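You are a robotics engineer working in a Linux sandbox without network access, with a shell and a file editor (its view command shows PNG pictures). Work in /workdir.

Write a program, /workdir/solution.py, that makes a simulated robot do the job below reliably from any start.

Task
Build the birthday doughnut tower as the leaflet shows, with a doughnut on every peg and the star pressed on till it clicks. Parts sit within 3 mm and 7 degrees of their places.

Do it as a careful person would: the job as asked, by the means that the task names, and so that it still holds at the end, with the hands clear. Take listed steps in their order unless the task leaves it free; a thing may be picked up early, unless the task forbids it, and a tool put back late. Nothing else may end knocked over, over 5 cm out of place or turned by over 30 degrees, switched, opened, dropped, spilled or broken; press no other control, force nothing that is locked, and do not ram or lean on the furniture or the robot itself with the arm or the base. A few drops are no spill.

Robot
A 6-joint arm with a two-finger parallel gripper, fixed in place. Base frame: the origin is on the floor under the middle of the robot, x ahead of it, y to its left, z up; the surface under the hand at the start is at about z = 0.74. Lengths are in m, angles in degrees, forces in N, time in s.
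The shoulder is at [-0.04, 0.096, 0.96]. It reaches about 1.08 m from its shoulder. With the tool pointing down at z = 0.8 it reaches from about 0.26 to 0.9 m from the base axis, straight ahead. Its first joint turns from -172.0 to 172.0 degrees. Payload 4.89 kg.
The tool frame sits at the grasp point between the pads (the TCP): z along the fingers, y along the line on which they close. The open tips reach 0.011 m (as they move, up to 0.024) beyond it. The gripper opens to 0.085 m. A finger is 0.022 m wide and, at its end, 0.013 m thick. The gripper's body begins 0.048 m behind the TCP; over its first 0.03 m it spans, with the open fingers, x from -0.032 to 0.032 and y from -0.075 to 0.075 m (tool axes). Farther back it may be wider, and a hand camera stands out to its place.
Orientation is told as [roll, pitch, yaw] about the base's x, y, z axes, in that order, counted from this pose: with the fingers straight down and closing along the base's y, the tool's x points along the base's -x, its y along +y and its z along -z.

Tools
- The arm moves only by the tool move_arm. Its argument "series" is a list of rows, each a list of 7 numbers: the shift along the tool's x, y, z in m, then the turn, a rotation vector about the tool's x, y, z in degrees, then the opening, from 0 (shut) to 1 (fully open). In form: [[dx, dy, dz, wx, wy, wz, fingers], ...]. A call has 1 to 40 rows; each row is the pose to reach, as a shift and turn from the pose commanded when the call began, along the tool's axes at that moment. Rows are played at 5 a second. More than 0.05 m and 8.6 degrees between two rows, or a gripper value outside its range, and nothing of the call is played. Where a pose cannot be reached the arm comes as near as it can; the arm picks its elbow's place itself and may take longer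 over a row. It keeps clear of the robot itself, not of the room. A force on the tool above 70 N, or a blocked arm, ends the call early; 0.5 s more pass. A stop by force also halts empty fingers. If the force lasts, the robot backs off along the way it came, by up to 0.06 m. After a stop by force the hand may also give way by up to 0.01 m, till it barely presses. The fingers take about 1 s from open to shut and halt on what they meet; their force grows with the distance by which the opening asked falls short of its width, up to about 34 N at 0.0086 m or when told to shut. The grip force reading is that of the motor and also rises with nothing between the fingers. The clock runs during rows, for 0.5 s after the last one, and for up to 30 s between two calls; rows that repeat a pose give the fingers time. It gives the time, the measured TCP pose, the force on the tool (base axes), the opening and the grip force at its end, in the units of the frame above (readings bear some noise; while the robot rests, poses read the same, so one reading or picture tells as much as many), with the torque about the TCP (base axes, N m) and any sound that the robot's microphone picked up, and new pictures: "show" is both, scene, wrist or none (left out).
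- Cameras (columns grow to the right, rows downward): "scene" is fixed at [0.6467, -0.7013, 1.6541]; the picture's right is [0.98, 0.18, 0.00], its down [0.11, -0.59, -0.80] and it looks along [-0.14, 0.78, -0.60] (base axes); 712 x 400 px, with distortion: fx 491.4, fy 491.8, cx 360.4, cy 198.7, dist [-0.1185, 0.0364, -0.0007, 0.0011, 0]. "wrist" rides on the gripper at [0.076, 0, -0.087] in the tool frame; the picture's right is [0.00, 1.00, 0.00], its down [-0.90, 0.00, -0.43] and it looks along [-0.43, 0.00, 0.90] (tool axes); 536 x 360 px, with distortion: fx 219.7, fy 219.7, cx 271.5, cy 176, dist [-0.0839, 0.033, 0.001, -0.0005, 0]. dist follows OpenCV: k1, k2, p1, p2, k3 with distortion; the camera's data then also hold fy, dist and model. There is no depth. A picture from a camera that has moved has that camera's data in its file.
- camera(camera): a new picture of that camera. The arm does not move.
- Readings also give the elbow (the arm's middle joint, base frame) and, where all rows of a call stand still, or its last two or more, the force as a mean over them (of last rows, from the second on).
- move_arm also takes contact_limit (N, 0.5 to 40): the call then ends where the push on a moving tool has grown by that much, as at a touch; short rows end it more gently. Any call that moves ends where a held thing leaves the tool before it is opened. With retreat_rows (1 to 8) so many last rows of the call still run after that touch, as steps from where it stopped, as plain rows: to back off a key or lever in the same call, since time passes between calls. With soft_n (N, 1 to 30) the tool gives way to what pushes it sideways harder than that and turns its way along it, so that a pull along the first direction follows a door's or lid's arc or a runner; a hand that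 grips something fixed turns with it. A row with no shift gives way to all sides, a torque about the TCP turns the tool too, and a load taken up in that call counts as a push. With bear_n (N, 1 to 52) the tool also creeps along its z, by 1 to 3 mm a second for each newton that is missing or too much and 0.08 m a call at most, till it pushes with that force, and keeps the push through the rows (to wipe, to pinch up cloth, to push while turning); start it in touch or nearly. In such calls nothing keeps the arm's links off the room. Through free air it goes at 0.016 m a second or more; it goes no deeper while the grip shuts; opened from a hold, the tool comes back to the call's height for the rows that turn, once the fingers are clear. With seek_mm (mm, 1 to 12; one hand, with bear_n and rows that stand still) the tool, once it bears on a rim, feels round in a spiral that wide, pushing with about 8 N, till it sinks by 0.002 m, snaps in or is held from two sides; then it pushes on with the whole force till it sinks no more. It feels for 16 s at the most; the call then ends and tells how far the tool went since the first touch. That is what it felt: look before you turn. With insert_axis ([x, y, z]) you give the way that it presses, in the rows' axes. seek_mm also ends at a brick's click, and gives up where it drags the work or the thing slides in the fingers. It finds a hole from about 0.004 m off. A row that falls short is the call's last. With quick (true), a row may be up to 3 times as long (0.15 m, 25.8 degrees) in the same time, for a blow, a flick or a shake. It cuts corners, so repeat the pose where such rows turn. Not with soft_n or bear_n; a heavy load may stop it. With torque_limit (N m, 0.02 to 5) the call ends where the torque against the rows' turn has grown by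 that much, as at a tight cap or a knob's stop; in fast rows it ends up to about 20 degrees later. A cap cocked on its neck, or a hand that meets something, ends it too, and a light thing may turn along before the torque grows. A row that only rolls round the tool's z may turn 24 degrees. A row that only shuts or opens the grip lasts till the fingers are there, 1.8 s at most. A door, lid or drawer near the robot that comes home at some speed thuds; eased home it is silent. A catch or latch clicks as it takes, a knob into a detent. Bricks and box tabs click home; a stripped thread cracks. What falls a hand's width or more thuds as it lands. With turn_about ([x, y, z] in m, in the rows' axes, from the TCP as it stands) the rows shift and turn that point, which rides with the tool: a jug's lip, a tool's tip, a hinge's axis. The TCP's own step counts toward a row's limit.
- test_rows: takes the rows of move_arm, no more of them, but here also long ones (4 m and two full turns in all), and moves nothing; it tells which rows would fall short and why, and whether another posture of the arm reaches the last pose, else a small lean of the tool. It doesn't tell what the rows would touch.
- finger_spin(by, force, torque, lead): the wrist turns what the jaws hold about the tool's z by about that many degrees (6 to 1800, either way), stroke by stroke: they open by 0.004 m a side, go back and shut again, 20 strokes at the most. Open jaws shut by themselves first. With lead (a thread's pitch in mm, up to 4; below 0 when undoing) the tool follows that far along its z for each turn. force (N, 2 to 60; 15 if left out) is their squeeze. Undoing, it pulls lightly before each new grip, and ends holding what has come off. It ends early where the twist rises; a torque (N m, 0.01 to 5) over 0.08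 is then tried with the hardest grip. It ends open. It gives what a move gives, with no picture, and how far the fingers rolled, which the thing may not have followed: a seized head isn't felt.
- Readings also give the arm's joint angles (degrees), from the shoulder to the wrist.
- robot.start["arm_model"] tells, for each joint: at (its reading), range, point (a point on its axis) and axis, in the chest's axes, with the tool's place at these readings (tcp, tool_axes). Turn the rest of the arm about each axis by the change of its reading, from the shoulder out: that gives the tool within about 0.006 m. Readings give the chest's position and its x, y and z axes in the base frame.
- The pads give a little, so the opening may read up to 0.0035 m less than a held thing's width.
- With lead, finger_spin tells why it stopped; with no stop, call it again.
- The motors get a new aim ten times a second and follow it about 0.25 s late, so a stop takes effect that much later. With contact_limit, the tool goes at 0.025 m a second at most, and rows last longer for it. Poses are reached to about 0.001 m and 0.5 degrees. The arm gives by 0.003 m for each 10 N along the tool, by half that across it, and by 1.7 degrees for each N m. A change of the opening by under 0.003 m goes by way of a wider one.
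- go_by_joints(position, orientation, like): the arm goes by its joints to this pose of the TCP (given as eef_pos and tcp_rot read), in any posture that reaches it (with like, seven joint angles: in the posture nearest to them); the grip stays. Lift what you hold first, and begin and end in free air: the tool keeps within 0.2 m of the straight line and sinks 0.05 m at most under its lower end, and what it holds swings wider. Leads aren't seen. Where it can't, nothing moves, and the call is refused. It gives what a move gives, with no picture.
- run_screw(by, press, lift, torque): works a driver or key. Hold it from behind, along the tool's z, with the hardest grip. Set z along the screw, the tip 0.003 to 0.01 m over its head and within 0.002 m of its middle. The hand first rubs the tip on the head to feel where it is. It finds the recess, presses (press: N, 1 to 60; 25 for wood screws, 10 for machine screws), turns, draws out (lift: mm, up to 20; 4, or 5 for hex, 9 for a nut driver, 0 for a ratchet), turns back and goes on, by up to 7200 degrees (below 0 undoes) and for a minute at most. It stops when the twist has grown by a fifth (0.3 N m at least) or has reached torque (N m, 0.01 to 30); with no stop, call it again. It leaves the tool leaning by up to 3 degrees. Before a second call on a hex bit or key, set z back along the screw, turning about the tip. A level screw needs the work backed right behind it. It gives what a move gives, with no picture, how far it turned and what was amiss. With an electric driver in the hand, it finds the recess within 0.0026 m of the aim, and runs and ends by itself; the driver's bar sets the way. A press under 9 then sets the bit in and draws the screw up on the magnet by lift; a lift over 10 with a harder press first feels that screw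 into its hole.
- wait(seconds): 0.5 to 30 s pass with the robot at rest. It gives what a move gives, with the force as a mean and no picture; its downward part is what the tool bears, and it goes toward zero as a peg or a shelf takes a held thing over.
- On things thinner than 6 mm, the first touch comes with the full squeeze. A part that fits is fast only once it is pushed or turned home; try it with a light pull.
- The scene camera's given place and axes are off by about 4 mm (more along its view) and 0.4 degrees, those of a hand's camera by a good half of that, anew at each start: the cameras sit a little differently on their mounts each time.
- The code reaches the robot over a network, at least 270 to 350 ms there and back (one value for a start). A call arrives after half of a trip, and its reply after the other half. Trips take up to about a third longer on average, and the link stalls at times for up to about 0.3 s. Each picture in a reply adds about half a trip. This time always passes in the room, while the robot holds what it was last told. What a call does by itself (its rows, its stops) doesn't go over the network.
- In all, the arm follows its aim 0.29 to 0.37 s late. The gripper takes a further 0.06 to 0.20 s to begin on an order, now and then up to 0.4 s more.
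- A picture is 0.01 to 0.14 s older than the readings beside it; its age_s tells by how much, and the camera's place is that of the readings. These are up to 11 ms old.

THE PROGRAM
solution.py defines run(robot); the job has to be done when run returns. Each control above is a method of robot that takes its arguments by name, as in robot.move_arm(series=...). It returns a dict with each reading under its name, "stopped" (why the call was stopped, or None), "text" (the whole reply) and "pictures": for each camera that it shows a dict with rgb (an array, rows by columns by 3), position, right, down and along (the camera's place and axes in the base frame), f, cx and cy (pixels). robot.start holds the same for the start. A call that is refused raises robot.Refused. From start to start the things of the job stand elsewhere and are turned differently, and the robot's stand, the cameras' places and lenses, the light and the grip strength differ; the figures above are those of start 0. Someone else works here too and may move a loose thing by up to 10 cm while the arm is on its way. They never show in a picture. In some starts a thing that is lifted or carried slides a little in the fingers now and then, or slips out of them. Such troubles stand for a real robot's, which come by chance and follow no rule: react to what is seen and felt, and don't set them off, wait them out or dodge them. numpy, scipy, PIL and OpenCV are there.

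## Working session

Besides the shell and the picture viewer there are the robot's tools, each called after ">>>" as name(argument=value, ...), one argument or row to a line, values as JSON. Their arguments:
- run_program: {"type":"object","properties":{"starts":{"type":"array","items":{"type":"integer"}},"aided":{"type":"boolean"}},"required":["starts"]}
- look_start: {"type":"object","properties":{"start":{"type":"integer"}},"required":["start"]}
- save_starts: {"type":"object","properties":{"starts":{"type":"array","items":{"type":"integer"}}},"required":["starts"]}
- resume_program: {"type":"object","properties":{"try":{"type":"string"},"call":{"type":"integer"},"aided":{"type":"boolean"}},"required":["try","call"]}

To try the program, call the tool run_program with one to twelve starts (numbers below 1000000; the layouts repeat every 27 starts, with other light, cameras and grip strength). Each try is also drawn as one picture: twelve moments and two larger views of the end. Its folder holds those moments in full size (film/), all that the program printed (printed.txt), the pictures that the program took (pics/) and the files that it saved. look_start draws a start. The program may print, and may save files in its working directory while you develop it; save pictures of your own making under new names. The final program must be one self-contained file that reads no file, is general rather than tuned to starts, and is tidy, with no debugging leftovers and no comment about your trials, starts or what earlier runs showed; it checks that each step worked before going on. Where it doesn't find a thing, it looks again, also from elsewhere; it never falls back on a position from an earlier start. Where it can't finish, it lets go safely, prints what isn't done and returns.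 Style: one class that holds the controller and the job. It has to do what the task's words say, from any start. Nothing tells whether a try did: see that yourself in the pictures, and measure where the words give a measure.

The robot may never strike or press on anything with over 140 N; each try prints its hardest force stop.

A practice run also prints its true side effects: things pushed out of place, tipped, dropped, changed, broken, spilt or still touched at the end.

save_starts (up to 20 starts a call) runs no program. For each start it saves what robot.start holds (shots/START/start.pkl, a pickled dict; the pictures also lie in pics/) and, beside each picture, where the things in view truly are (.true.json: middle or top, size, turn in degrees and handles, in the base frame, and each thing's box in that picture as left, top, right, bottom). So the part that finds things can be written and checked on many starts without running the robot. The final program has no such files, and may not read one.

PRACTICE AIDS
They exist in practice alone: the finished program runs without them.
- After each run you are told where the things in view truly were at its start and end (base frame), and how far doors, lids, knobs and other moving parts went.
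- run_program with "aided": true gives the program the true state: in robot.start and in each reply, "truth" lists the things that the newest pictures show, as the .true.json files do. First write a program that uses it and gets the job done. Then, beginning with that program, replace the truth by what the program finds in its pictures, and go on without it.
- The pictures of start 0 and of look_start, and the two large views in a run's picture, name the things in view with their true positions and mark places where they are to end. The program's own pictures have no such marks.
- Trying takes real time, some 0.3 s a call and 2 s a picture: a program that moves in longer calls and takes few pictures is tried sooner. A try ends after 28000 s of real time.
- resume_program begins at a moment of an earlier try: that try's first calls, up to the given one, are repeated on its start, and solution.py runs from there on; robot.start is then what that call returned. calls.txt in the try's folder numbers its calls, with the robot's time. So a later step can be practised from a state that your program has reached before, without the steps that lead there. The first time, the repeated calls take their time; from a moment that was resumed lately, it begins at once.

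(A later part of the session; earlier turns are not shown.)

```bash
cd /workdir; cat src/f_job.py
```

```text
# ---------------------------------------------------------------- the job

# The leaflet's steps in their order: the part that gives the frame, and the places in that frame (mm).
STEPS = {
    'long pillar': ('base', [UP * 16]),
    'chocolate': ('base', [peg + UP * 16 for peg in BASE_PEGS]),
    'middle plate': ('base', [UP * 68]),
    'pink': ('middle plate', [peg + UP * 6 for peg in MIDDLE_PEGS]),
    'short pillar': ('base', [UP * 90]),
    'top plate': ('base', [UP * 120]),
    'white': ('top plate', [UP * 18, UP * 41]),
    'star': ('top plate', [UP * 68]),
}
# How far (mm) each part goes down over its peg.
ENTRY = {'long pillar': 14, 'chocolate': 20, 'middle plate': 35, 'pink': 20, 'short pillar': 13, 'top plate': 13,
         'white': 61, 'star': 11}
# The tilt at which a part lies on the table, or from which a doughnut topples onto its underside.
LYING = {'long pillar': 90, 'short pillar': 90, 'top plate': 116, 'star': 96, **dict.fromkeys(DOUGHNUTS, 72)}
# Where fits of two parts cover the same pixels, the larger part is the likelier one.
HEAD_START = {'middle plate': 0.3, 'top plate': 0.2, 'long pillar': 0.15}
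# How far the tool may have to turn a part over its place to find the fit.
SWEEP = {'top plate': 105}
# Manners of coming to a part and of leaving it: (opening beyond its width, slant of the way, cost).
PICKING = ((16 * MM, 0, 0), (11 * MM, 0, 0.3), (7 * MM, 0, 0.9), (11 * MM, 0.8, 1.2), (7 * MM, 0.8, 1.8))
RELEASING = ((9 * MM, 0, 0), (6 * MM, 0, 0.4), (42 * MM, 0, 1.5))
# Rounds of stations over the table: (radius, bearings, tilt).
SURVEYS = ([(0.52, (5, 30, 55, 80), 0), (0.58, (80, 55, 30, 5), 22)],
           [(0.42, (-15, 17, 42, 67, 95), -8), (0.62, (70, 45, 18, -10), 10)])
# The least share of a thing's outline that the pictures must bear out.
PASS_SCORE = 0.4
# How far from its place a part may be measured and pass.
FIT = 2.6 * MM
# Points on the tool by which two of its poses are told apart.
TELLTALES = np.array([[0, 0, 0], [0.06, 0, 0], [0, 0, -0.1]])


class TowerBuilder:
    """Finds the parts and builds the tower step by step.

    A step that goes wrong raises RuntimeError; the builder then looks again and makes a new plan.
    """

    def __init__(self, robot):
        self.robot = robot
        self.held, self.clicked = None, False
        self.read(robot.start)
        self.command, self.opening = self.tool, FULL_OPENING
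        self.gain, self.mount = np.ones(3, np.float32), np.eye(4)
        self.things, self.room, self.tried, self.tier = [], [], [], []
        self.table = self.chart = self.relief = self.trouble_at = None
        self.surveys = 0

    # ------------------------------------------------------------ moving

    def read(self, reply):
        attitude = Rotation.from_euler('xyz', reply['tcp_rot'], degrees=True).as_rotvec(degrees=True)
        self.tool, self.width = shift(reply['eef_pos']) @ turn(attitude) @ FINGERS_DOWN, reply['width']
        sounds = str(reply.get('heard'))
        if 'snap' in sounds or 'pop' in sounds:
            self.clicked = sounds.rfind('snap') > sounds.rfind('pop')

    def play(self, poses, opening=None, **options):
        """Runs the tool through the poses, and gives the last reply. Only a touch that was asked for may end it."""
        self.opening = self.opening if opening is None else opening
        while True:
            steps = np.linalg.inv(self.command) @ np.array(poses[:40])
            turns = Rotation.from_matrix(steps[:, :3, :3]).as_rotvec(degrees=True)
            count = max(np.cumprod(np.linalg.norm(turns, axis=1) < 150).sum(), 1)
            rows = np.c_[steps[:, :3, 3], turns, np.full(len(steps), self.opening / FULL_OPENING)][:count]
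            reply = self.robot.move_arm(series=rows.tolist(), **options)
            self.read(reply)
            stopped = reply['stopped'] or next((key for key in reply if 'out of reach' in key), '')
            self.command, poses = self.tool if stopped else poses[count - 1], poses[count:]
            if self.held and ('left the tool' in stopped or self.width < self.held.width - 3.5 * MM):
                kind, self.held, self.trouble_at = self.held.kind, None, self.tool[:3, 3]
                raise RuntimeError(f'the {kind} slipped out of the fingers')
            if stopped and 'as was asked' not in stopped:
                raise RuntimeError(f'the arm was stopped: {stopped}')
            if stopped or not len(poses):
                return reply

    def slide(self, goal, step=0.01, touch=None):
        """Goes straight to the goal. With a touch (N) it stops there, and tells whether it did."""
        start, options = self.command, {'contact_limit': touch} if touch else {}
        if not self.play([*glide(start, goal, step, 4), goal], **options)['stopped']:
            return False
        way = goal[:3, 3] - start[:3, 3]
        self.command = shift(way * ((self.tool - goal)[:3, 3] @ way) / max(way @ way, 1e-9)) @ goal
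        return True

    def rise(self, height, step=0.015):
        self.slide(shift(0, 0, height) @ self.command, step)

    def balls(self, opening=None):
        """Balls that cover the hand and what it holds, in the tool's frame."""
        if self.held:
            load = carried(self.held.pose[None], part_balls(self.held))[0]
            return np.vstack([hand_balls(round(self.width / MM)), load])
        return hand_balls(round((opening or self.opening) / MM))

    def obstacles(self, but=None):
        return self.room + solids_of(self.others(but))

    def reach(self, goal, opening=None):
        """Goes to the goal if a path is free, and tells whether it did. A held part may slide, and gets more room."""
        for margin in (0.03, 0.016, 0.007) if self.held else (0.016, 0.007):
            route = find_route(self.command, goal, self.balls(opening), self.obstacles(), margin,
                               self.table if self.held else None)
            if route is not None:
                self.play(route, opening)
                return True
        return False

    def travel(self, goal, opening=None):
        if not self.reach(goal, opening):
            raise RuntimeError('no free path was found')

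    # ------------------------------------------------------------ seeing

    def look(self):
        """Comes to rest and gives a view from the wrist."""
        shot = self.play([self.command] * 2, show='wrist')['pictures']['wrist']
        drift = np.linalg.inv(self.command) @ self.tool
        self.command = self.command @ shift(0.2 * drift[:3, 3]) @ turn(0.2 * rotvec_of(drift))
        return make_view(shot, self.gain, self.mount, self.tool, self.width)

    def look_at(self, point, count=3, distance=0.2):
        opening = None if self.held else FULL_OPENING
        vantages = find_vantages(point, distance, count, self.balls(opening), self.obstacles())
        rolls = posture(np.array([self.command, *vantages])).roll
        if len(vantages) and abs(rolls[-1] - rolls[0]) < abs(rolls[1] - rolls[0]):
            vantages = vantages[::-1]
        views = [self.look() for vantage in vantages if self.reach(vantage, opening)]
        if len(views) < 2:
            raise RuntimeError('no place to look from was found')
        return views

    def survey(self):
        """Views of the whole table; each survey uses other stations than the last."""
        views, self.surveys = [], self.surveys + 1
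        for radius, bearings, tilt in SURVEYS[(self.surveys - 1) % len(SURVEYS)]:
            for bearing in bearings:
                station = shift(SHOULDER + radius * heading(bearing) + 0.12 * UP) @ aim(bearing, tilt)
                station = raised(station, 0)
                free = clearance(station[None], self.balls(), self.obstacles())[0] > 0.02
                if free and self.reach(station, FULL_OPENING):
                    views.append(self.look())
        return views

    def learn_room(self):
        """Surveys the table, calibrates the camera on the base, and finds the parts and what must be kept clear of."""
        self.slide(raised(self.command, 1.08 - self.command[2, 3]), 0.02)
        self.things, views = [], self.survey()
        gain = white_balance(views)
        self.gain = self.gain * gain
        for view in views:
            view.rgb *= gain
        self.chart = make_chart(SHOULDER + 0.55 * heading(50), 0.72, 2 * MM)
        self.room = find_leaflet(views)
        base = find_base(views, self.chart)
        if base is None:
            views += self.survey()
            base = find_base(views, self.chart)
        if base is None:
            raise RuntimeError('the base was not found')
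        self.things = [base]
        close = self.look_at(middle_of(base), 4, 0.25)
        for _ in range(2):
            base, self.mount = calibrate(best_turn(base, close), close + best_views(views, middle_of(base)))
        if fit(base, close, np.zeros(6)).score < 0.65:
            raise RuntimeError('the base and its pegs were not made out')
        views += close
        for view in views:
            view.pose = view.given @ self.mount
        picture = blend(self.chart, TABLE_Z + 6 * MM, views, lambda view: view.rgb, 8)
        edges = straight_edges(self.chart, picture.mean(2))
        self.table, self.relief = find_table(edges, SHOULDER), find_relief(self.chart, picture, edges)
        self.things = [square_up(base, self.table)]
        self.room = find_leaflet(views) + find_clutter(self.chart, picture)
        self.take_stock(views, self.chart.centre, self.chart.reach)
        leftmost = max(apply(np.linalg.inv(self.table), corners_of(thing))[:, 1].max() for thing in self.things)
        self.room += walls(self.table, find_wall(self.chart, picture.mean(2), self.table, leftmost))
        return True

    def ground(self, points):
        return TABLE_Z + read_chart(self.chart, self.relief, points)

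    def others(self, but=None):
        return [thing for thing in self.things if thing is not but]

    def loose(self, kind=None):
        return [thing for thing in self.things[1:] if thing.place is None and kind in (None, thing.kind)]

    def lacking(self, kind):
        return len(STEPS[kind][1]) - sum(thing.kind == kind for thing in self.things)

    def take_stock(self, views, centre, reach, highest=0.012):
        """Checks the loose parts within reach of the centre, and searches there for those that are lacking."""
        candidates, checked = [], set()
        for thing in self.loose():
            near = best_views(views, middle_of(thing))
            if near and np.linalg.norm((middle_of(thing) - centre)[:2]) < reach:
                checked.add(id(thing))
                candidates.append(settle(thing, near, self.others(thing)))
                if thing.kind not in DOUGHNUTS or candidates[-1].score < 0.6:
                    candidates.append(search(thing.kind, middle_of(thing), near, self.others(thing)))
        self.things = [thing for thing in self.things if id(thing) not in checked]
        self.accept([candidate for candidate in candidates if candidate.score > 0.6], views)
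        chart = make_chart(centre, reach, 3 * MM)
        marked = lru_cache(maxsize=None)(lambda mark: seeds(mark, views, chart, highest))
        for kinds, tumbled, least in ((('middle plate', *DOUGHNUTS), False, 0.55), (STEPS, True, PASS_SCORE)):
            for kind in filter(self.lacking, kinds):
                for mark in MARKS[kind][:None if tumbled else 1]:
                    free = [seed for seed in marked(mark) if self.is_vacant(kind, seed) and best_views(views, seed)]
                    candidates += [search(kind, seed, best_views(views, seed), self.things, tumbled)
                                   for seed in free[:self.lacking(kind) + 3]]
            self.accept([one for one in candidates if one.kind in kinds and one.score > least], views)

    def is_vacant(self, kind, point):
        """Whether the point is on the table and not taken by anything that could be mistaken for such a part."""
        solids = [piece for piece in self.obstacles() if piece.paint in (None, *LOOKALIKES[kind])]
        return gap_at(point, solids) > 3 * MM and apply(np.linalg.inv(self.table), point[None])[0, 0] > -0.01

    def accept(self, candidates, views):
        """Takes on the best of the candidates that rest on something and don't overlap, as far as they are lacking."""
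        for thing in sorted(candidates, key=lambda one: -one.score - HEAD_START.get(one.kind, 0)):
            middle = middle_of(thing)
            rests = corners_of(thing)[:, 2].min() < TABLE_Z + 0.025 or gap_between(thing, solids_of(self.things)) < 0.01
            if rests and self.lacking(thing.kind) and self.is_vacant(thing.kind, middle):
                ranges = [np.linalg.norm(view.pose[:3, 3] - middle) for view in best_views(views, middle)]
                thing.sure = sum(far < 0.3 for far in ranges) >= 2 and len(views) < 6
                self.things.append(thing)

    def inspect(self, thing):
        point = self.trouble_at = middle_of(thing)
        self.take_stock(self.look_at(point), point, 0.13, max(corners_of(thing)[:, 2].min() - TABLE_Z, 0.012))

    def hunt(self, kind):
        """Looks for a lacking part: first round where the trouble was, then over the whole table."""
        if self.trouble_at is not None:
            point, self.trouble_at = np.r_[self.trouble_at[:2], TABLE_Z + 0.02], None
            self.take_stock(self.look_at(point, 3, 0.27), point, 0.22, self.highest_rest(point, 0.22))
        if not self.loose(kind):
            views = self.survey()
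            self.take_stock(views, self.chart.centre, self.chart.reach)
        if not self.loose(kind):
            point = middle_of(self.things[0])
            self.take_stock(self.look_at(point, 4, 0.27), point, 0.2, self.highest_rest(point, 0))

    def highest_rest(self, point, reach):
        """How high over the table a part near the point may have come to rest."""
        if np.linalg.norm((point - middle_of(self.things[0]))[:2]) > reach + 0.12:
            return 0.012
        return corners_of(self.tower())[:, 2].max() - TABLE_Z

    # ------------------------------------------------------------ the tower

    def built(self):
        return [self.things[0], *[thing for thing in self.things if thing.place is not None]]

    def tower(self):
        """The base with all that is built on it, as one thing."""
        base = moved(self.things[0], self.things[0].pose)
        base.solids = [posed(piece, np.linalg.inv(base.pose)) for piece in solids_of(self.built())]
        return base

    def in_hand(self, view):
        return [moved(self.held, view.tool @ self.held.pose)] if self.held else []

    def check_tower(self, view):
        """Whether the view shows the tower where it was."""
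        tower = self.tower()
        seen = fit(tower, [view], (5, 5, 0, 0, 0, 2), self.loose() + self.in_hand(view))
        return seen.score > PASS_SCORE and distance_between(seen.pose, tower.pose) < 2 * MM

    def locate_tower(self, views=None):
< truncated lines 279-361 >
...           put = pick and self.best_hold(thing, goals, grasp, RELEASING, solids, limit - grasp.cost - pick.cost, sweep)
            if put:
                best, limit = Record(grasp=grasp, pick=pick, put=put), grasp.cost + pick.cost + put.cost - 0.05
            if grasp.cost > limit:
                break
        return best

    def resting_places(self, thing, tilt):
        """Poses on free, flat patches of the table; a tilted part points its top to one side of the robot."""
        size = np.linalg.norm(corners_of(thing) - middle_of(thing), axis=1).max()
        spots = apply(self.table, block(np.arange(0.05 + size, 0.45, 0.02), np.arange(-1, 1, 0.02), (0,)))
        patch = [heading(angle) * size * share for angle in range(0, 360, 20) for share in (0.3, 0.65, 1)]
        heights = self.ground(spots[:, None] + patch)
        space = gaps(np.c_[spots + 0.025 * UP, np.full(len(spots), size)][:, None], self.obstacles(but=thing)).min(1)
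        cost = (np.linalg.norm(spots - middle_of(thing), axis=1) / 2 - 6 * space + 30 * np.ptp(heights, axis=1)
                + abs(np.linalg.norm((spots - SHOULDER)[:, :2], axis=1) - 0.6))
        cost[space < 0.012], poses = np.inf, []
        while len(poses) < 6 and np.isfinite(cost.min()):
            spot, floor = spots[cost.argmin()], heights[cost.argmin()].max()
            cost[np.linalg.norm(spots - spot, axis=1) < 0.06] = np.inf
            for aside in (-90, 90) if thing.kind in DOUGHNUTS else (-35, 35):
                pose = (shift(spot) @ turn(0, 0, bearing_of(spot) - 90 + aside) @ turn(tilt, 0, 0)
                        @ shift(0, 0, -MIDDLE[thing.kind] * MM))
                poses.append(shift(0, 0, floor - corners_of(moved(thing, pose))[:, 2].min()) @ pose)
        return poses

    # ------------------------------------------------------------ handling

    def pick(self, thing, plan):
        """Takes the part, checking it just before and after."""
        tool, slant, grasp = plan.pick.tool, plan.pick.slant, plan.grasp
        self.tried.append(tool)
        self.travel(backed_off(tool, STAND_OFF, slant), plan.pick.opening)
        self.trouble_at, thing.sure = middle_of(thing), False
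        seen = fit(thing, [self.look()], (4, 4, 1, 1, 1, 3), self.others(thing))
        if seen.score < PASS_SCORE or np.linalg.norm(middle_of(seen) - middle_of(thing)) > 4 * MM:
            raise RuntimeError(f'the {thing.kind} is not where it was')
        tool = shift((middle_of(seen) - middle_of(thing)) * ramp(seen.score, 0.65, 0.8)) @ tool
        self.slide(backed_off(tool, 0.06, slant))
        if (slant and self.slide(backed_off(tool, 0.01), 5 * MM, touch=4)) or self.slide(tool, 5 * MM, touch=4):
            if distance_between(self.tool, tool) > 3 * MM:
                self.slide(backed_off(tool, STAND_OFF, slant))
                raise RuntimeError(f'the fingers met something on the way to the {thing.kind}')
            self.rise(1.5 * MM)
        self.play([self.command], grasp.width - 6 * MM if thing.kind in DOUGHNUTS else 0)
        if not -3.5 * MM < self.width - grasp.width < 2.5 * MM:
            self.play([self.command], plan.pick.opening)
            self.slide(backed_off(tool, STAND_OFF, slant))
            raise RuntimeError(f'the fingers did not get the {thing.kind}')
        miss = (np.linalg.inv(self.tool) @ tool)[:3, 3] * [1, 0, 1]
        self.things, self.held = self.others(thing), moved(thing, shift(miss) @ np.linalg.inv(grasp.pose))
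        self.held.width, self.held.solids = self.width, SOLIDS[thing.kind]
        self.lift_clear(0.015 if slant else 0.025)
        if slant:
            self.slide(backed_off(tool, STAND_OFF, slant))
        self.check_grip(self.look())

    def lift_clear(self, height):
        """Lifts the held part by a height, and off its peg if it is on one."""
        on_peg = gap_between(moved(self.held, self.tool @ self.held.pose), solids_of([self.tower()])) < 0
        self.rise(height + on_peg * ENTRY[self.held.kind] * MM, 8 * MM)

    def check_grip(self, view):
        seen = find_in_hand(self.in_hand(view)[0], view)
        if seen.score > 0.3:
            self.held.pose = np.linalg.inv(view.tool) @ seen.pose

    def carry(self, goals, height, sweep=0):
        """Brings the held part over the best of the goals, and gives the way to put it there with a view from above."""
        for _ in range(4):
            before = self.held.pose
            put = self.best_hold(self.held, goals, Record(pose=np.linalg.inv(before), width=self.width),
                                 RELEASING, self.obstacles(), sweep=sweep)
            if put is None:
                break
            hover = shift(0, 0, height) @ put.tool
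            if distance_between(hover, self.command) < 0.012 and np.linalg.norm(rotvec_of(hover.T @ self.command)) < 15:
                self.slide(hover)
            else:
                self.travel(hover)
            put.view = self.look()
            self.check_grip(put.view)
            slip = np.linalg.inv(before) @ self.held.pose
            if np.linalg.norm(slip[:3, 3]) < 3 * MM and np.linalg.norm(rotvec_of(slip)) < 4:
                return put
        raise RuntimeError(f'the {self.held.kind} cannot be put down as it is held')

    def lower(self, goal, touch):
        """Lets the held part down at the goal till it touches, and tells how far above the goal it is."""
        self.slide(shift(0, 0, -4 * MM) @ goal @ np.linalg.inv(self.held.pose), 3 * MM, touch)
        return (self.tool @ self.held.pose - goal)[2, 3]

    def hold_over(self, goal, height):
        self.slide(shift(0, 0, height) @ goal @ np.linalg.inv(self.held.pose), 5 * MM)

    def let_go(self, opening, pose):
        """Opens, backs off, and gives the part's record."""
        thing, self.held = moved(self.held, pose), None
        self.things.append(thing)
        self.play([self.command], opening)
        self.slide(backed_off(self.command, 0.02), 7 * MM)
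        self.slide(backed_off(self.command, STAND_OFF - 0.02), 0.02)
        return thing

    def set_down(self, goals):
        """Puts the held part on the table."""
        put = self.carry(goals, 0.03)
        goal = goals[put.index] @ put.spin
        self.hold_over(goal, 0.015)
        self.lower(shift(0, 0, -8 * MM) @ goal, 3)
        self.let_go(put.opening, self.tool @ self.held.pose)

    def feel_for_square(self, goal):
        """Turns the top plate step by step till its hidden socket drops over the pillar.

        The socket's lead-in twists the pillar to the end of its play; a turn on and a little back centres both.
        """
        before = -np.inf
        for angle in range(0, SWEEP['top plate'], 5):
            height = self.lower(goal @ turn(0, 0, angle), 3)
            if height < before - 6 * MM:
                self.held.pose = np.linalg.inv(self.tool) @ shift(0, 0, -height) @ self.tool @ self.held.pose
                for more in (11, 6.5):
                    self.hold_over(goal @ turn(0, 0, angle + more), 2 * MM)
                return goal @ turn(0, 0, angle + 6.5)
            before = height
            for more in (0, 5):
                self.hold_over(goal @ turn(0, 0, angle + more), height + (ENTRY['top plate'] + 3) * MM)
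        return None

    def centre_on(self, goal):
        """Centres a doughnut that has touched down. The touch tells how far from the camera it really is."""
        held = self.tool @ self.held.pose
        sight = held[:3, 3] + UP * 0.015 - apply(self.tool, CAMERA_AT[None])[0]
        farther = sight / sight[2] * np.clip((goal - held)[2, 3], -2 * MM, 2 * MM)
        self.held.pose = np.linalg.inv(self.tool) @ shift(farther / 2) @ held
        for _ in range(3):
            miss = (goal - self.tool @ self.held.pose)[:3, 3]
            if np.hypot(*miss[:2]) < 0.7 * MM:
                break
            self.slide(shift(*miss[:2], 0.3 * MM) @ self.command)

    def seat(self, goal):
        """Lets the held part down over its peg and presses it home; tells whether it got there."""
        kind = self.held.kind
        if kind == 'top plate':
            goal = self.feel_for_square(goal)
            if goal is None:
                return False
        self.clicked = False
        height = self.lower(goal, 3)
        if height > 4 * MM:
            height = self.lower(goal, 6)
        if kind in DOUGHNUTS:
            if height < 7 * MM:
                self.centre_on(goal)
            return height < 7 * MM
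        if height < (ENTRY[kind] - 3) * MM:
            height = self.lower(goal, 15)
            if kind == 'star' and not self.clicked:
                self.lower(shift(0, 0, -4 * MM) @ goal, 28)
        return self.clicked or height < 4 * MM

    def install(self):
        """Puts the held part in its place on the tower."""
        kind, failures = self.held.kind, 0
        for _ in range(5):
            goals, places = self.goals(kind)
            height = (ENTRY[kind] + LONG_SLIDE.get(kind, 0) + 10) * MM - (goals[0] - self.place_pose(kind, 0))[2, 3]
            put = self.carry(goals, height, SWEEP.get(kind, 0))
            if not self.check_tower(put.view):
                before = self.things[0].pose
                self.locate_tower()
                if self.things[0].pose is not before:
                    continue
                put = self.carry(goals, height, SWEEP.get(kind, 0))
            goal = goals[put.index] @ put.spin
            self.hold_over(goal, height - 5 * MM)
            if self.seat(goal):
                thing = self.let_go(put.opening, goal)
                thing.place = places[put.index]
                if not self.confirm(thing, [self.look()], 4 * MM):
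                    raise RuntimeError(f'the {kind} does not seem to sit in its place')
                return
            self.rise((goal - self.command @ self.held.pose)[2, 3] + height, 6 * MM)
            self.locate_tower()
            failures += 1
            if failures == 2:
                break
        raise RuntimeError(f'the {kind} would not go into its place')

    def shift_aside(self, things):
        """Moves one of the parts to a free patch, upright if that can be done; tells whether a way was found."""
        for upright_first, thing in product((True, False), things):
            if not thing.sure:
                self.inspect(thing)
                return True
            rests = self.resting_places(thing, 0 if upright_first else LYING.get(thing.kind, 0))
            plan = self.plan(thing, rests)
            if plan:
                self.pick(thing, plan)
                self.set_down(rests)
                return True
        return False

    def advance(self, kind):
        """Does the next thing that brings a part of this kind closer to its place."""
        goals, places = self.goals(kind)
        room_needed = solids_of([make_thing(kind, goal) for goal in goals])
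        in_the_way = [thing for thing in self.loose() if gap_between(thing, room_needed) < 3 * MM]
        if self.shift_aside([thing for thing in in_the_way if thing.kind != kind]):
            return
        loose = sorted([thing for thing in in_the_way if thing.kind == kind] or self.loose(kind),
                       key=lambda thing: np.linalg.norm(middle_of(thing) - SHOULDER))
        if not loose:
            return self.hunt(kind)
        for thing in loose:
            if not thing.sure:
                return self.inspect(thing)
            thing.place = next((place for place in places if self.sits_at(thing, place, 1.6 * MM)), None)
            if thing.place is not None:
                return
            plan = self.plan(thing, goals, SWEEP.get(kind, 0))
            if plan:
                self.pick(thing, plan)
                return self.install()
        neighbours = [thing for thing in self.loose()
                      if thing.kind != kind and gap_between(thing, solids_of(loose)) < 0.04]
        if not self.shift_aside(loose) and not self.shift_aside(neighbours):
            for thing in loose:
                thing.sure = False
            raise RuntimeError(f'no way to grasp the {kind} was found')

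    def free_hand(self):
        """Leaves the hand empty and clear of everything. A part that it holds is put on a free patch of the table."""
        if self.held:
            self.lift_clear(0.02)
            part = moved(self.held, self.tool @ self.held.pose)
            rests = self.resting_places(part, 0)
            for goals in (rests, self.resting_places(part, LYING.get(part.kind, 0))):
                if self.held:
                    with suppress(RuntimeError):
                        self.set_down(goals)
            if self.held:
                spot = rests[0][:3, 3]
                self.travel(shift(spot + 0.09 * UP) @ aim(bearing_of(spot)))
                self.slide(shift(spot) @ aim(bearing_of(spot)), 4 * MM, touch=3)
                self.let_go(self.width + 9 * MM, self.tool @ self.held.pose)
        elif clearance(self.command[None], self.balls(), self.obstacles())[0] < 0.01:
            self.slide(raised(self.command, 0.05), 0.015)

    def persist(self, action, tries, failure):
        """Repeats an action, through whatever setbacks, till it tells that it is done."""
        setbacks = []
        for _ in range(tries):
            try:
                self.free_hand()
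                if action():
                    return
            except (RuntimeError, self.robot.Refused) as setback:
                print(f'Setback: {setback}.')
                setbacks.append(str(setback))
                if setbacks.count(str(setback)) > 5:
                    break
        raise RuntimeError(failure)

    def build_tier(self, kind, places):
        """Fills places of one height. The first checks are stricter, to leave a margin where that can be had."""
        tolerances = chain((2 * MM, 2 * MM), repeat(FIT))

        def work():
            if self.goals(kind)[0]:
                self.advance(kind)
                return False
            return self.check_tier(kind, next(tolerances))

        self.tier, self.tried = places, []
        self.persist(work, 4 * len(places) + 20, f'the step with the {kind} could not be finished')

    def build(self):
        undone = list(STEPS)
        try:
            self.persist(self.learn_room, 3, 'the parts could not be made out')
            for kind, (_, offsets) in STEPS.items():
                for _, places in groupby(range(len(offsets)), key=lambda place: offsets[place][2]):
                    self.build_tier(kind, list(places))
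                undone.remove(kind)
            print('The tower is built, and the star has clicked.')
        except (RuntimeError, self.robot.Refused) as setback:
            print(f'Stopped, as {setback}. Not done: {", ".join(undone)}.')
        with suppress(RuntimeError, self.robot.Refused):
            self.free_hand()
            self.slide(raised(self.command, 0.08), 0.02)


def run(robot):
    TowerBuilder(robot).build()
```

```bash
cd /workdir; sed -n 272,366p src/f_job.py
```

```text
    def check_tower(self, view):
        """Whether the view shows the tower where it was."""
        tower = self.tower()
        seen = fit(tower, [view], (5, 5, 0, 0, 0, 2), self.loose() + self.in_hand(view))
        return seen.score > PASS_SCORE and distance_between(seen.pose, tower.pose) < 2 * MM

    def locate_tower(self, views=None):
        views, tower = views or self.look_at(middle_of(self.things[0]), 3, 0.27), self.tower()
        for view in views:
            mask_out(view, [piece.points for piece in solids_of(self.in_hand(view))])
        seen = fit(tower, views, (5, 5, 0, 0, 0, 3), self.loose())
        if seen.score < 0.5:
            seen = max(seen, find_again(tower, views), key=lambda one: one.score)
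        if seen.score < 0.35:
            raise RuntimeError('the tower was not found')
        change = seen.pose @ np.linalg.inv(tower.pose)
        if distance_between(seen.pose, tower.pose) > 1.2 * MM or abs(yaw_of(change)) > 0.8:
            for thing in self.built():
                thing.pose = change @ thing.pose

    def place_pose(self, kind, place):
        parent, places = STEPS[kind]
        return upright(next(thing for thing in self.things if thing.kind == parent).pose) @ shift(places[place] * MM)

    def goals(self, kind):
        """The poses that are still to be filled in the tier that is being built, and the numbers of their places."""
        places = sorted(set(self.tier) - {thing.place for thing in self.things if thing.kind == kind})
        return [self.place_pose(kind, place) for place in places], places

    def misfit(self, thing, place):
        """The part's offset from a place, its tilt, and its twist unless it is round."""
        error, symmetry = np.linalg.inv(self.place_pose(thing.kind, place)) @ thing.pose, SYMMETRY[thing.kind]
        return error[:3, 3], tilt_of(error), wrap(yaw_of(error), symmetry) if symmetry >= 90 else 0

    def sits_at(self, thing, place, tolerance):
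        """Whether the part is in a place. A tolerance under FIT is only asked of doughnuts, which can be centred."""
        offset, tilt, twist = self.misfit(thing, place)
        if thing.kind == 'star':
            # The click fixes it on its round post, and lifting it would take the top plate along.
            return self.clicked and np.linalg.norm(offset) < 6 * MM
        tolerance = tolerance if thing.kind in DOUGHNUTS else max(tolerance, FIT)
        return (np.hypot(*offset[:2]) < tolerance and abs(offset[2]) < tolerance + 1.5 * MM
                and tilt < 6 and abs(twist) < 5.5)

    def confirm(self, thing, views, tolerance):
        """Measures a placed part; if it doesn't sit in its place, it counts as loose again.

        A plate carries the places of later parts, so it keeps its twist and half of its offset as measured.
        """
        seen = settle(thing, views, self.others(thing), 3)
        if seen.score < PASS_SCORE or not self.sits_at(seen, thing.place, tolerance):
            thing.place, thing.sure = None, False
        elif thing.kind.endswith('plate'):
            offset, _, twist = self.misfit(seen, thing.place)
            thing.pose = self.place_pose(thing.kind, thing.place) @ shift(*offset[:2] / 2, 0) @ turn(0, 0, twist)
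        return thing.place is not None

    def check_tier(self, kind, tolerance):
        """Looks at a finished tier from three sides before the next one covers it."""
        tier = [thing for thing in self.things if thing.kind == kind and thing.place in self.tier]
        views = self.look_at(np.mean([middle_of(thing) for thing in tier], 0), 3, 0.24 if kind == 'chocolate' else 0.19)
        if not all(map(self.check_tower, views[:2])):
            self.locate_tower()
        return all([self.confirm(thing, best_views(views, middle_of(thing)), tolerance) for thing in tier])

    # ------------------------------------------------------------ planning

    def best_hold(self, thing, poses, grasp, manners, solids, limit=np.inf, sweep=0):
        """The best way to hold the part at one of the poses, or None. The tool may have to turn by sweep there."""
        best = None
        for index, pose in enumerate(poses):
            tools = pose @ spins(thing.kind) @ grasp.pose
            costs, choices = rate_holds(tools, moved(thing, pose), grasp.width, manners, solids, self.ground, limit)
            costs = np.max([np.roll(costs, -k) for k in range(sweep // SYMMETRY[thing.kind] + 1)], 0)
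            for tried in self.tried if manners is PICKING else ():
                apart = np.linalg.norm(apply(tools, TELLTALES) - apply(tried, TELLTALES), axis=2).max(1)
                costs += ramp(-apart, -0.05, 0)
            if costs.min() < limit:
                spin, limit = costs.argmin(), costs.min()
                extra, slant, _ = manners[choices[spin]]
                best = Record(cost=limit, tool=tools[spin], opening=grasp.width + extra, slant=slant, index=index,
                              spin=spins(thing.kind)[spin])
        return best

    def plan(self, thing, goals, sweep=0):
        """The best grasp that serves both to pick the part and to put it at one of the goals, or None."""
        best, limit, solids = None, np.inf, self.obstacles(but=thing)
        for grasp in grasps(thing.kind):
            pick = self.best_hold(thing, [thing.pose], grasp, PICKING, solids, limit - grasp.cost)
            put = pick and self.best_hold(thing, goals, grasp, RELEASING, solids, limit - grasp.cost - pick.cost, sweep)
            if put:
                best, limit = Record(grasp=grasp, pick=pick, put=put), grasp.cost + pick.cost + put.cost - 0.05
            if grasp.cost > limit:
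                break
        return best
```

```bash
cd /workdir; cat src/a_geometry.py; cat dev_tail.py
```

```text
"""Builds the birthday doughnut tower with one arm and the camera on its wrist.

Things are unions of convex solids. Their poses come from fitting the solids' outlines to the
pictures, and the same solids serve to plan grasps and paths. Poses are 4 x 4 matrices in the
base frame; a part's own frame has its origin under its foot and its z up along its axis.
"""
from contextlib import suppress
from functools import lru_cache
from itertools import chain, combinations, groupby, product, repeat
from types import SimpleNamespace as Record

import cv2
import numpy as np
from scipy import ndimage
from scipy.spatial import ConvexHull
from scipy.spatial.transform import Rotation

MM = 0.001
TABLE_Z = 0.74
FULL_OPENING = 0.085
UP = np.array([0.0, 0.0, 1.0])
FINGERS_DOWN = np.diag([-1.0, 1.0, -1.0, 1.0])


# ---------------------------------------------------------------- geometry

def wrap(angle, period=360.0):
    return (angle + period / 2) % period - period / 2


def shift(*offset):
    pose = np.eye(4)
    pose[:3, 3] = np.ravel(offset)
    return pose


def turn(*rotvec):
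    """The pose of a rotation vector in degrees."""
    pose = np.eye(4)
    pose[:3, :3] = cv2.Rodrigues(np.radians(np.ravel(rotvec).astype(float)))[0]
    return pose


def rotvec_of(pose):
    return Rotation.from_matrix(pose[:3, :3]).as_rotvec(degrees=True)


def apply(pose, points):
    """Moves points (n, 3) by one pose, or by each of a stack of poses."""
    return points @ np.swapaxes(pose[..., :3, :3], -1, -2) + pose[..., None, :3, 3]


def distance_between(pose, other):
    return np.linalg.norm((pose - other)[:3, 3])


def heading(angle):
    return np.array([np.cos(np.radians(angle)), np.sin(np.radians(angle)), 0.0])


def swing_and_twist(pose):
    """Splits a rotation into a turn about z (twist) and then a lean of z (swing, a rotation vector)."""
    axis = np.cross(UP, pose[:3, 2])
    swing = axis / max(np.linalg.norm(axis), 1e-12) * tilt_of(pose)
    flat = turn(-swing) @ pose
    return swing, np.degrees(np.arctan2(flat[1, 0], flat[0, 0]))


def tilt_of(pose):
    return np.degrees(np.arccos(np.clip(pose[2, 2], -1, 1)))


def yaw_of(pose):
    return swing_and_twist(pose)[1]


def upright(pose):
    return shift(pose[:3, 3]) @ turn(0, 0, yaw_of(pose))


def aim(yaw, tilt=0.0):
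    """A tool that points down, its tips swung by tilt towards yaw; the camera rides behind."""
    return turn(0, 0, yaw) @ turn(0, -tilt, 0) @ FINGERS_DOWN


def ramp(value, low, high):
    return np.clip((value - low) / (high - low), 0, 1)


# ---------------------------------------------------------------- solids and parts

def posed(piece, pose):
    points, normals = apply(pose, piece.points), piece.planes[:, :3] @ pose[:3, :3].T
    return Record(points=points, paint=piece.paint, low=points.min(0), high=points.max(0),
                  planes=np.column_stack([normals, piece.planes[:, 3] - normals @ pose[:3, 3]]))


def solid(points, paint=None, hull=None):
    """A convex solid: its corners for drawing, and the planes of a plain hull for distances."""
    points = np.asarray(points, float)
    planes = ConvexHull(points if hull is None else hull).equations
    return posed(Record(points=points, paint=paint, planes=np.unique(planes.round(6), axis=0)), np.eye(4))


def lathe(paint, sides, profile, at=(0, 0, 0)):
    """A round or square solid from (radius or half width, height) pairs in mm."""
    def rings(count, pairs):
        scale = 2 ** 0.5 if count == 4 else 1
        return np.array([heading(45 + 360 * k / count) * radius * scale + UP * z + at
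                         for radius, z in pairs for k in range(count)]) * MM

    widest = max(radius for radius, _ in profile)
    hull = rings(min(sides, 24), [(widest, profile[0][1]), (widest, profile[-1][1])])
    return solid(rings(sides, profile), paint, hull)


def block(xs, ys, zs):
    return np.array(list(product(xs, ys, zs)), float)


def pillar(body, spigot):
    return [lathe('gold', 4, [(11.4, 0), (11.4, body)]),
            lathe('gold', 4, [(5.8, body), (5.8, spigot - 4), (3.4, spigot)])]


def pegs(places, deck):
    return [lathe('gold', 12, [(4, deck), (4, deck + 15.5), (2, deck + 20)], at) for at in places]


def star_ray(angle):
    corners = [heading(90 + angle + side) * radius for side, radius in ((0, 25.5), (-36, 10.7), (36, 10.7), (0, 0))]
    return solid([[x * MM, y * MM, (46 + z) * MM] for x, z, _ in corners for y in (-2.8, 2.8)], 'red')


BASE_PEGS = [90 * heading(22.5 + 45 * k) for k in range(8)]
MIDDLE_PEGS = [53 * heading(45 + 90 * k) for k in range(4)]
DOUGHNUTS = ('chocolate', 'pink', 'white')
DOUGH = lathe('dough', 36, [(17.5, 0), (24.3, 2.5), (27.3, 7), (27.5, 12), (27.2, 15)])
SOLIDS = {
    'base': [lathe('plate', 96, [(123.2, 0), (123.2, 16)]), lathe('gold', 4, [(5.8, 16), (5.8, 26), (3.2, 30)]),
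             *pegs(BASE_PEGS, 16)],
    'long pillar': pillar(52, 87),
    'middle plate': [lathe('plate', 64, [(82.6, 0), (82.6, 6)]), lathe('plate', 24, [(15, 6), (15, 22)]),
                     *pegs(MIDDLE_PEGS, 6)],
    'short pillar': pillar(30, 43),
    'top plate': [lathe('plate', 24, [(15, 0), (15, 14)]), lathe('plate', 48, [(33.7, 14), (33.7, 18)]),
                  lathe('gold', 16, [(5, 18), (5, 68)]), lathe('gold', 12, [(3, 68), (3, 77), (2.2, 79)])],
    'star': [lathe('red', 20, [(8.8, 0), (8.8, 18), (2.8, 23)]), lathe('red', 12, [(2.8, 23), (2.8, 40)]),
             *[star_ray(72 * k) for k in range(5)]],
    **{kind: [DOUGH, lathe(kind, 36, [(27.2, 15), (26.9, 17), (25, 20), (18.8, 22.3)])] for kind in DOUGHNUTS},
}
# The height (mm) of each part's middle, as its colour shows it.
MIDDLE = {'base': 16, 'long pillar': 33, 'middle plate': 6, 'short pillar': 17, 'top plate': 44, 'star': 36,
          **dict.fromkeys(DOUGHNUTS, 11.5)}
# The turn about its axis (degrees) after which a part fits the same way again; round parts have small steps.
SYMMETRY = {'base': 90, 'long pillar': 90, 'middle plate': 90, 'short pillar': 90, 'top plate': 15, 'star': 180,
            **dict.fromkeys(DOUGHNUTS, 10)}


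def make_thing(kind, pose):
    return Record(kind=kind, pose=pose, solids=SOLIDS[kind], score=0.0, sure=False, place=None)


def moved(thing, pose):
    return Record(**{**vars(thing), 'pose': pose})


def middle_of(thing):
    return thing.pose[:3, 3] + thing.pose[:3, 2] * MIDDLE[thing.kind] * MM


def corners_of(thing):
    return apply(thing.pose, np.vstack([piece.points for piece in thing.solids]))


def solids_of(things):
    return [posed(piece, thing.pose) for thing in things for piece in thing.solids]


def gaps(balls, solids, within=0.05):
    """The least gap between each set of balls (sets, n, 4) and each solid, as (sets, solids); at most within."""
    least, flat = np.full((len(balls), len(solids) + 1), within), balls.reshape(-1, 4)
    low, high = (np.ascontiguousarray(flat[:, :3].T + side * (flat[:, 3] + within)) for side in (-1, 1))
    lowest, highest = low.min(1), high.max(1)
    for column, piece in enumerate(solids):
        if (lowest < piece.high).all() and (piece.low < highest).all():
            near = np.flatnonzero(low[2] < piece.high[2])
            for axis in range(3):
                near = near[(low[axis, near] < piece.high[axis]) & (piece.low[axis] < high[axis, near])]
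            depth = (piece.planes[:, :3] @ flat[near, :3].T + piece.planes[:, 3:]).max(0)
            np.minimum.at(least[:, column], near // balls.shape[1], depth - flat[near, 3])
    return least


def gap_at(point, solids):
    return gaps(np.r_[point, 0][None, None], solids).min()


# ================================================================ DEV ONLY
import pickle, time, traceback
np.set_printoptions(precision=1, suppress=True, linewidth=200)
DEV = Record(n=0, log={}, snaps={}, out=None, truth=[], t0=time.process_time(), t=0, prints=0)
NAME = {'round tower base': 'base', 'star topper': 'star'}
def say(*a):
    print('%3d %5.0f %4.0f' % (DEV.n, DEV.t, time.process_time() - DEV.t0), *a, file=DEV.out, flush=True)
def err(f, axes=np.eye(3)):
    c = [t for t in DEV.truth if NAME.get(t['name'], t['name'].replace(' doughnut', '')) == f.kind]
    if not c: return ''
    h = np.vstack([p.points for p in SOLIDS[f.kind]])[:, 2].max()
    ctr = f.pose[:3, 3] + f.pose[:3, 2] * h / 2
    t = min(c, key=lambda t: np.linalg.norm(ctr - t['centre']))
    if np.linalg.norm(ctr - t['centre']) > .04 and f.kind in DOUGHNUTS: return ''
    return 'ERR %s tilt %.0f/%s%s' % ((ctr - t['centre']) @ axes * 1000, tilt_of(f.pose), t['tilt'], '' if SYMMETRY[f.kind] < 90 else ' yaw %.1f' % wrap(yaw_of(f.pose) - t['yaw'], 90))
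class Spy:
    def __init__(s, r): s.r = r; s.start = r.start; s.Refused = r.Refused; DEV.log[0] = s.strip(r.start)
    def strip(s, o):
        return {**o, 'pictures': {k: {a: b for a, b in v.items() if a != 'rgb'} for k, v in o.get('pictures', {}).items()}}
    def __getattr__(s, name):
        def call(**k):
            o = getattr(s.r, name)(**k); DEV.n += 1; DEV.log[DEV.n] = {**s.strip(o), 'args': k}; DEV.t = o.get('t', DEV.t)
            if o.get('pictures') and 'truth' in o: DEV.truth = o['truth']['things'] if isinstance(o['truth'], dict) else o['truth']
            if DEV.t > 2300 or DEV.prints > 8: raise KeyError('dev cap')
            if o.get('heard'): say('HEARD', o['heard'])
            if o['stopped'] and 'as was asked' not in o['stopped']: say('STOPPED', o['stopped'], o['wrist_force'])
            return o
        return call
def hook(name, after=None, before=None):
    f = getattr(TowerBuilder, name)
    def g(self, *a, **k):
        b = before(self, *a, **k) if before else None
        r = f(self, *a, **k)
        if after: after(self, r, b, *a, **k)
        return r
    setattr(TowerBuilder, name, g)
def cp(t): return t and moved(t, t.pose)
def snap(s, r, b):
    r.n = DEV.n; DEV.snaps[DEV.n] = dict(things=[cp(t) for t in s.things], held=cp(s.held), command=s.command, width=s.width, opening=s.opening, tool=s.tool)
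hook('look', snap)
def stock(s, r, b, views, centre, reach, *a):
    say('stock', [v.n for v in views], centre[:2] * 1000, 'lacking', {k: s.lacking(k) for k in STEPS if s.lacking(k)})
    for t in s.things:
        if not any(t is o for o in b) and (t.kind not in DOUGHNUTS or t.score < .68 or tilt_of(t.pose) > 1 or reach < .3): say('   ', t.kind, middle_of(t) * 1000, 'tilt %.0f score %.2f' % (tilt_of(t.pose), t.score), err(t))
hook('take_stock', stock, lambda s, *a, **k: list(s.things))
hook('learn_room', lambda s, r, b: say('room', len(s.room), 'mount', s.mount[:3, 3] * 1000, rotvec_of(s.mount), s.things[0].pose[:3, 3] * 1000, '%.1f' % yaw_of(s.things[0].pose), err(s.things[0])))
def planned(s, r, b, thing, goals, *a):
    if not r: return say('plan', thing.kind, middle_of(thing) * 1000, 'NONE')
    say('plan', thing.kind, middle_of(thing) * 1000, 'cost %.1f+%.1f+%.1f' % (r.grasp.cost, r.pick.cost, r.put.cost), 'w %.0f/%.0f/%.0f' % (r.grasp.width * 1e3, r.pick.opening * 1e3, r.put.opening * 1e3), 'tilts %.0f %.0f' % (180 - tilt_of(r.pick.tool), 180 - tilt_of(r.put.tool)), 'tcp', r.grasp.pose[:3, 3] * 1000)
hook('plan', planned)
def gripped(s, r, b, view):
    d = s.held.pose @ np.linalg.inv(b); h = s.in_hand(view)[0]
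    say('  grip w %.1f' % (s.width * 1e3), 'd', (middle_of(s.held) - middle_of(moved(s.held, b))) * 1000, rotvec_of(d), 'score %.2f' % DEV.score, err(h, view.tool[:3, :3]))
hook('check_grip', gripped, lambda s, v: s.held.pose)
_fit = fit
def fit(thing, views, *a, **k):
    r = _fit(thing, views, *a, **k); DEV.score = r.score; DEV.last = (thing, r); return r
hook('check_tower', lambda s, r, b, v: say('  tower', r, 'score %.2f' % DEV.score, (DEV.last[1].pose - DEV.last[0].pose)[:2, 3] * 1000))
hook('locate_tower', lambda s, r, b, *a: say('  LOCATE', 'score %.2f' % DEV.score, (DEV.last[1].pose - DEV.last[0].pose)[:2, 3] * 1000, (s.things[0].pose - b)[:2, 3] * 1000, err(s.things[0])), lambda s, *a: s.things[0].pose)
hook('lower', lambda s, r, b, goal, touch: say('  lower %d N: %.1f' % (touch, r * 1000), (s.tool @ s.held.pose - goal)[:2, 3] * 1000, DEV.log[DEV.n]['wrist_force']))
def sat(s, r, b, thing, place, tol):
    e = np.linalg.inv(s.place_pose(thing.kind, place)) @ thing.pose
    if np.linalg.norm(e[:3, 3]) < .02: say('  sits', r, thing.kind, place, e[:3, 3] * 1000, 'tilt %.0f yaw %.1f score %.2f' % (tilt_of(e), wrap(yaw_of(e), 90), thing.score), err(thing))
hook('sits_at', sat)
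hook('confirm', lambda s, r, b, thing, views, tol: r or say('  NOT CONFIRMED', thing.kind, 'score %.2f' % DEV.score))
def slid(s, goal, step=.01, touch=None):
    if touch == 4: say('  standoff score %.2f' % DEV.score, (middle_of(DEV.last[1]) - middle_of(DEV.last[0])) * 1000, err(DEV.last[1]))
hook('slide', None, slid)
_print = print
def print(*a, **k):
    DEV.prints += 'file' not in k
    if 'file' not in k: say('PRINT', *a, '(last fit %.2f %s)' % (DEV.score, (middle_of(DEV.last[1]) - middle_of(DEV.last[0])) * 1000))
    _print(*a, **k)
def run(robot):
    DEV.out = open('dev.txt', 'w'); b = TowerBuilder(Spy(robot))
    try: b.build()
    except Exception: say(traceback.format_exc()); _print(traceback.format_exc()[-600:])
    say('END')
    pickle.dump(dict(log=DEV.log, snaps=DEV.snaps, state={k: v for k, v in vars(b).items() if k != 'robot'}), open('dev.pkl', 'wb'))
hook('centre_on', lambda s, r, b, goal: say('  centred after %d' % (DEV.n - b), (s.tool @ s.held.pose - goal)[:3, 3] * 1000), lambda s, g: DEV.n)
```

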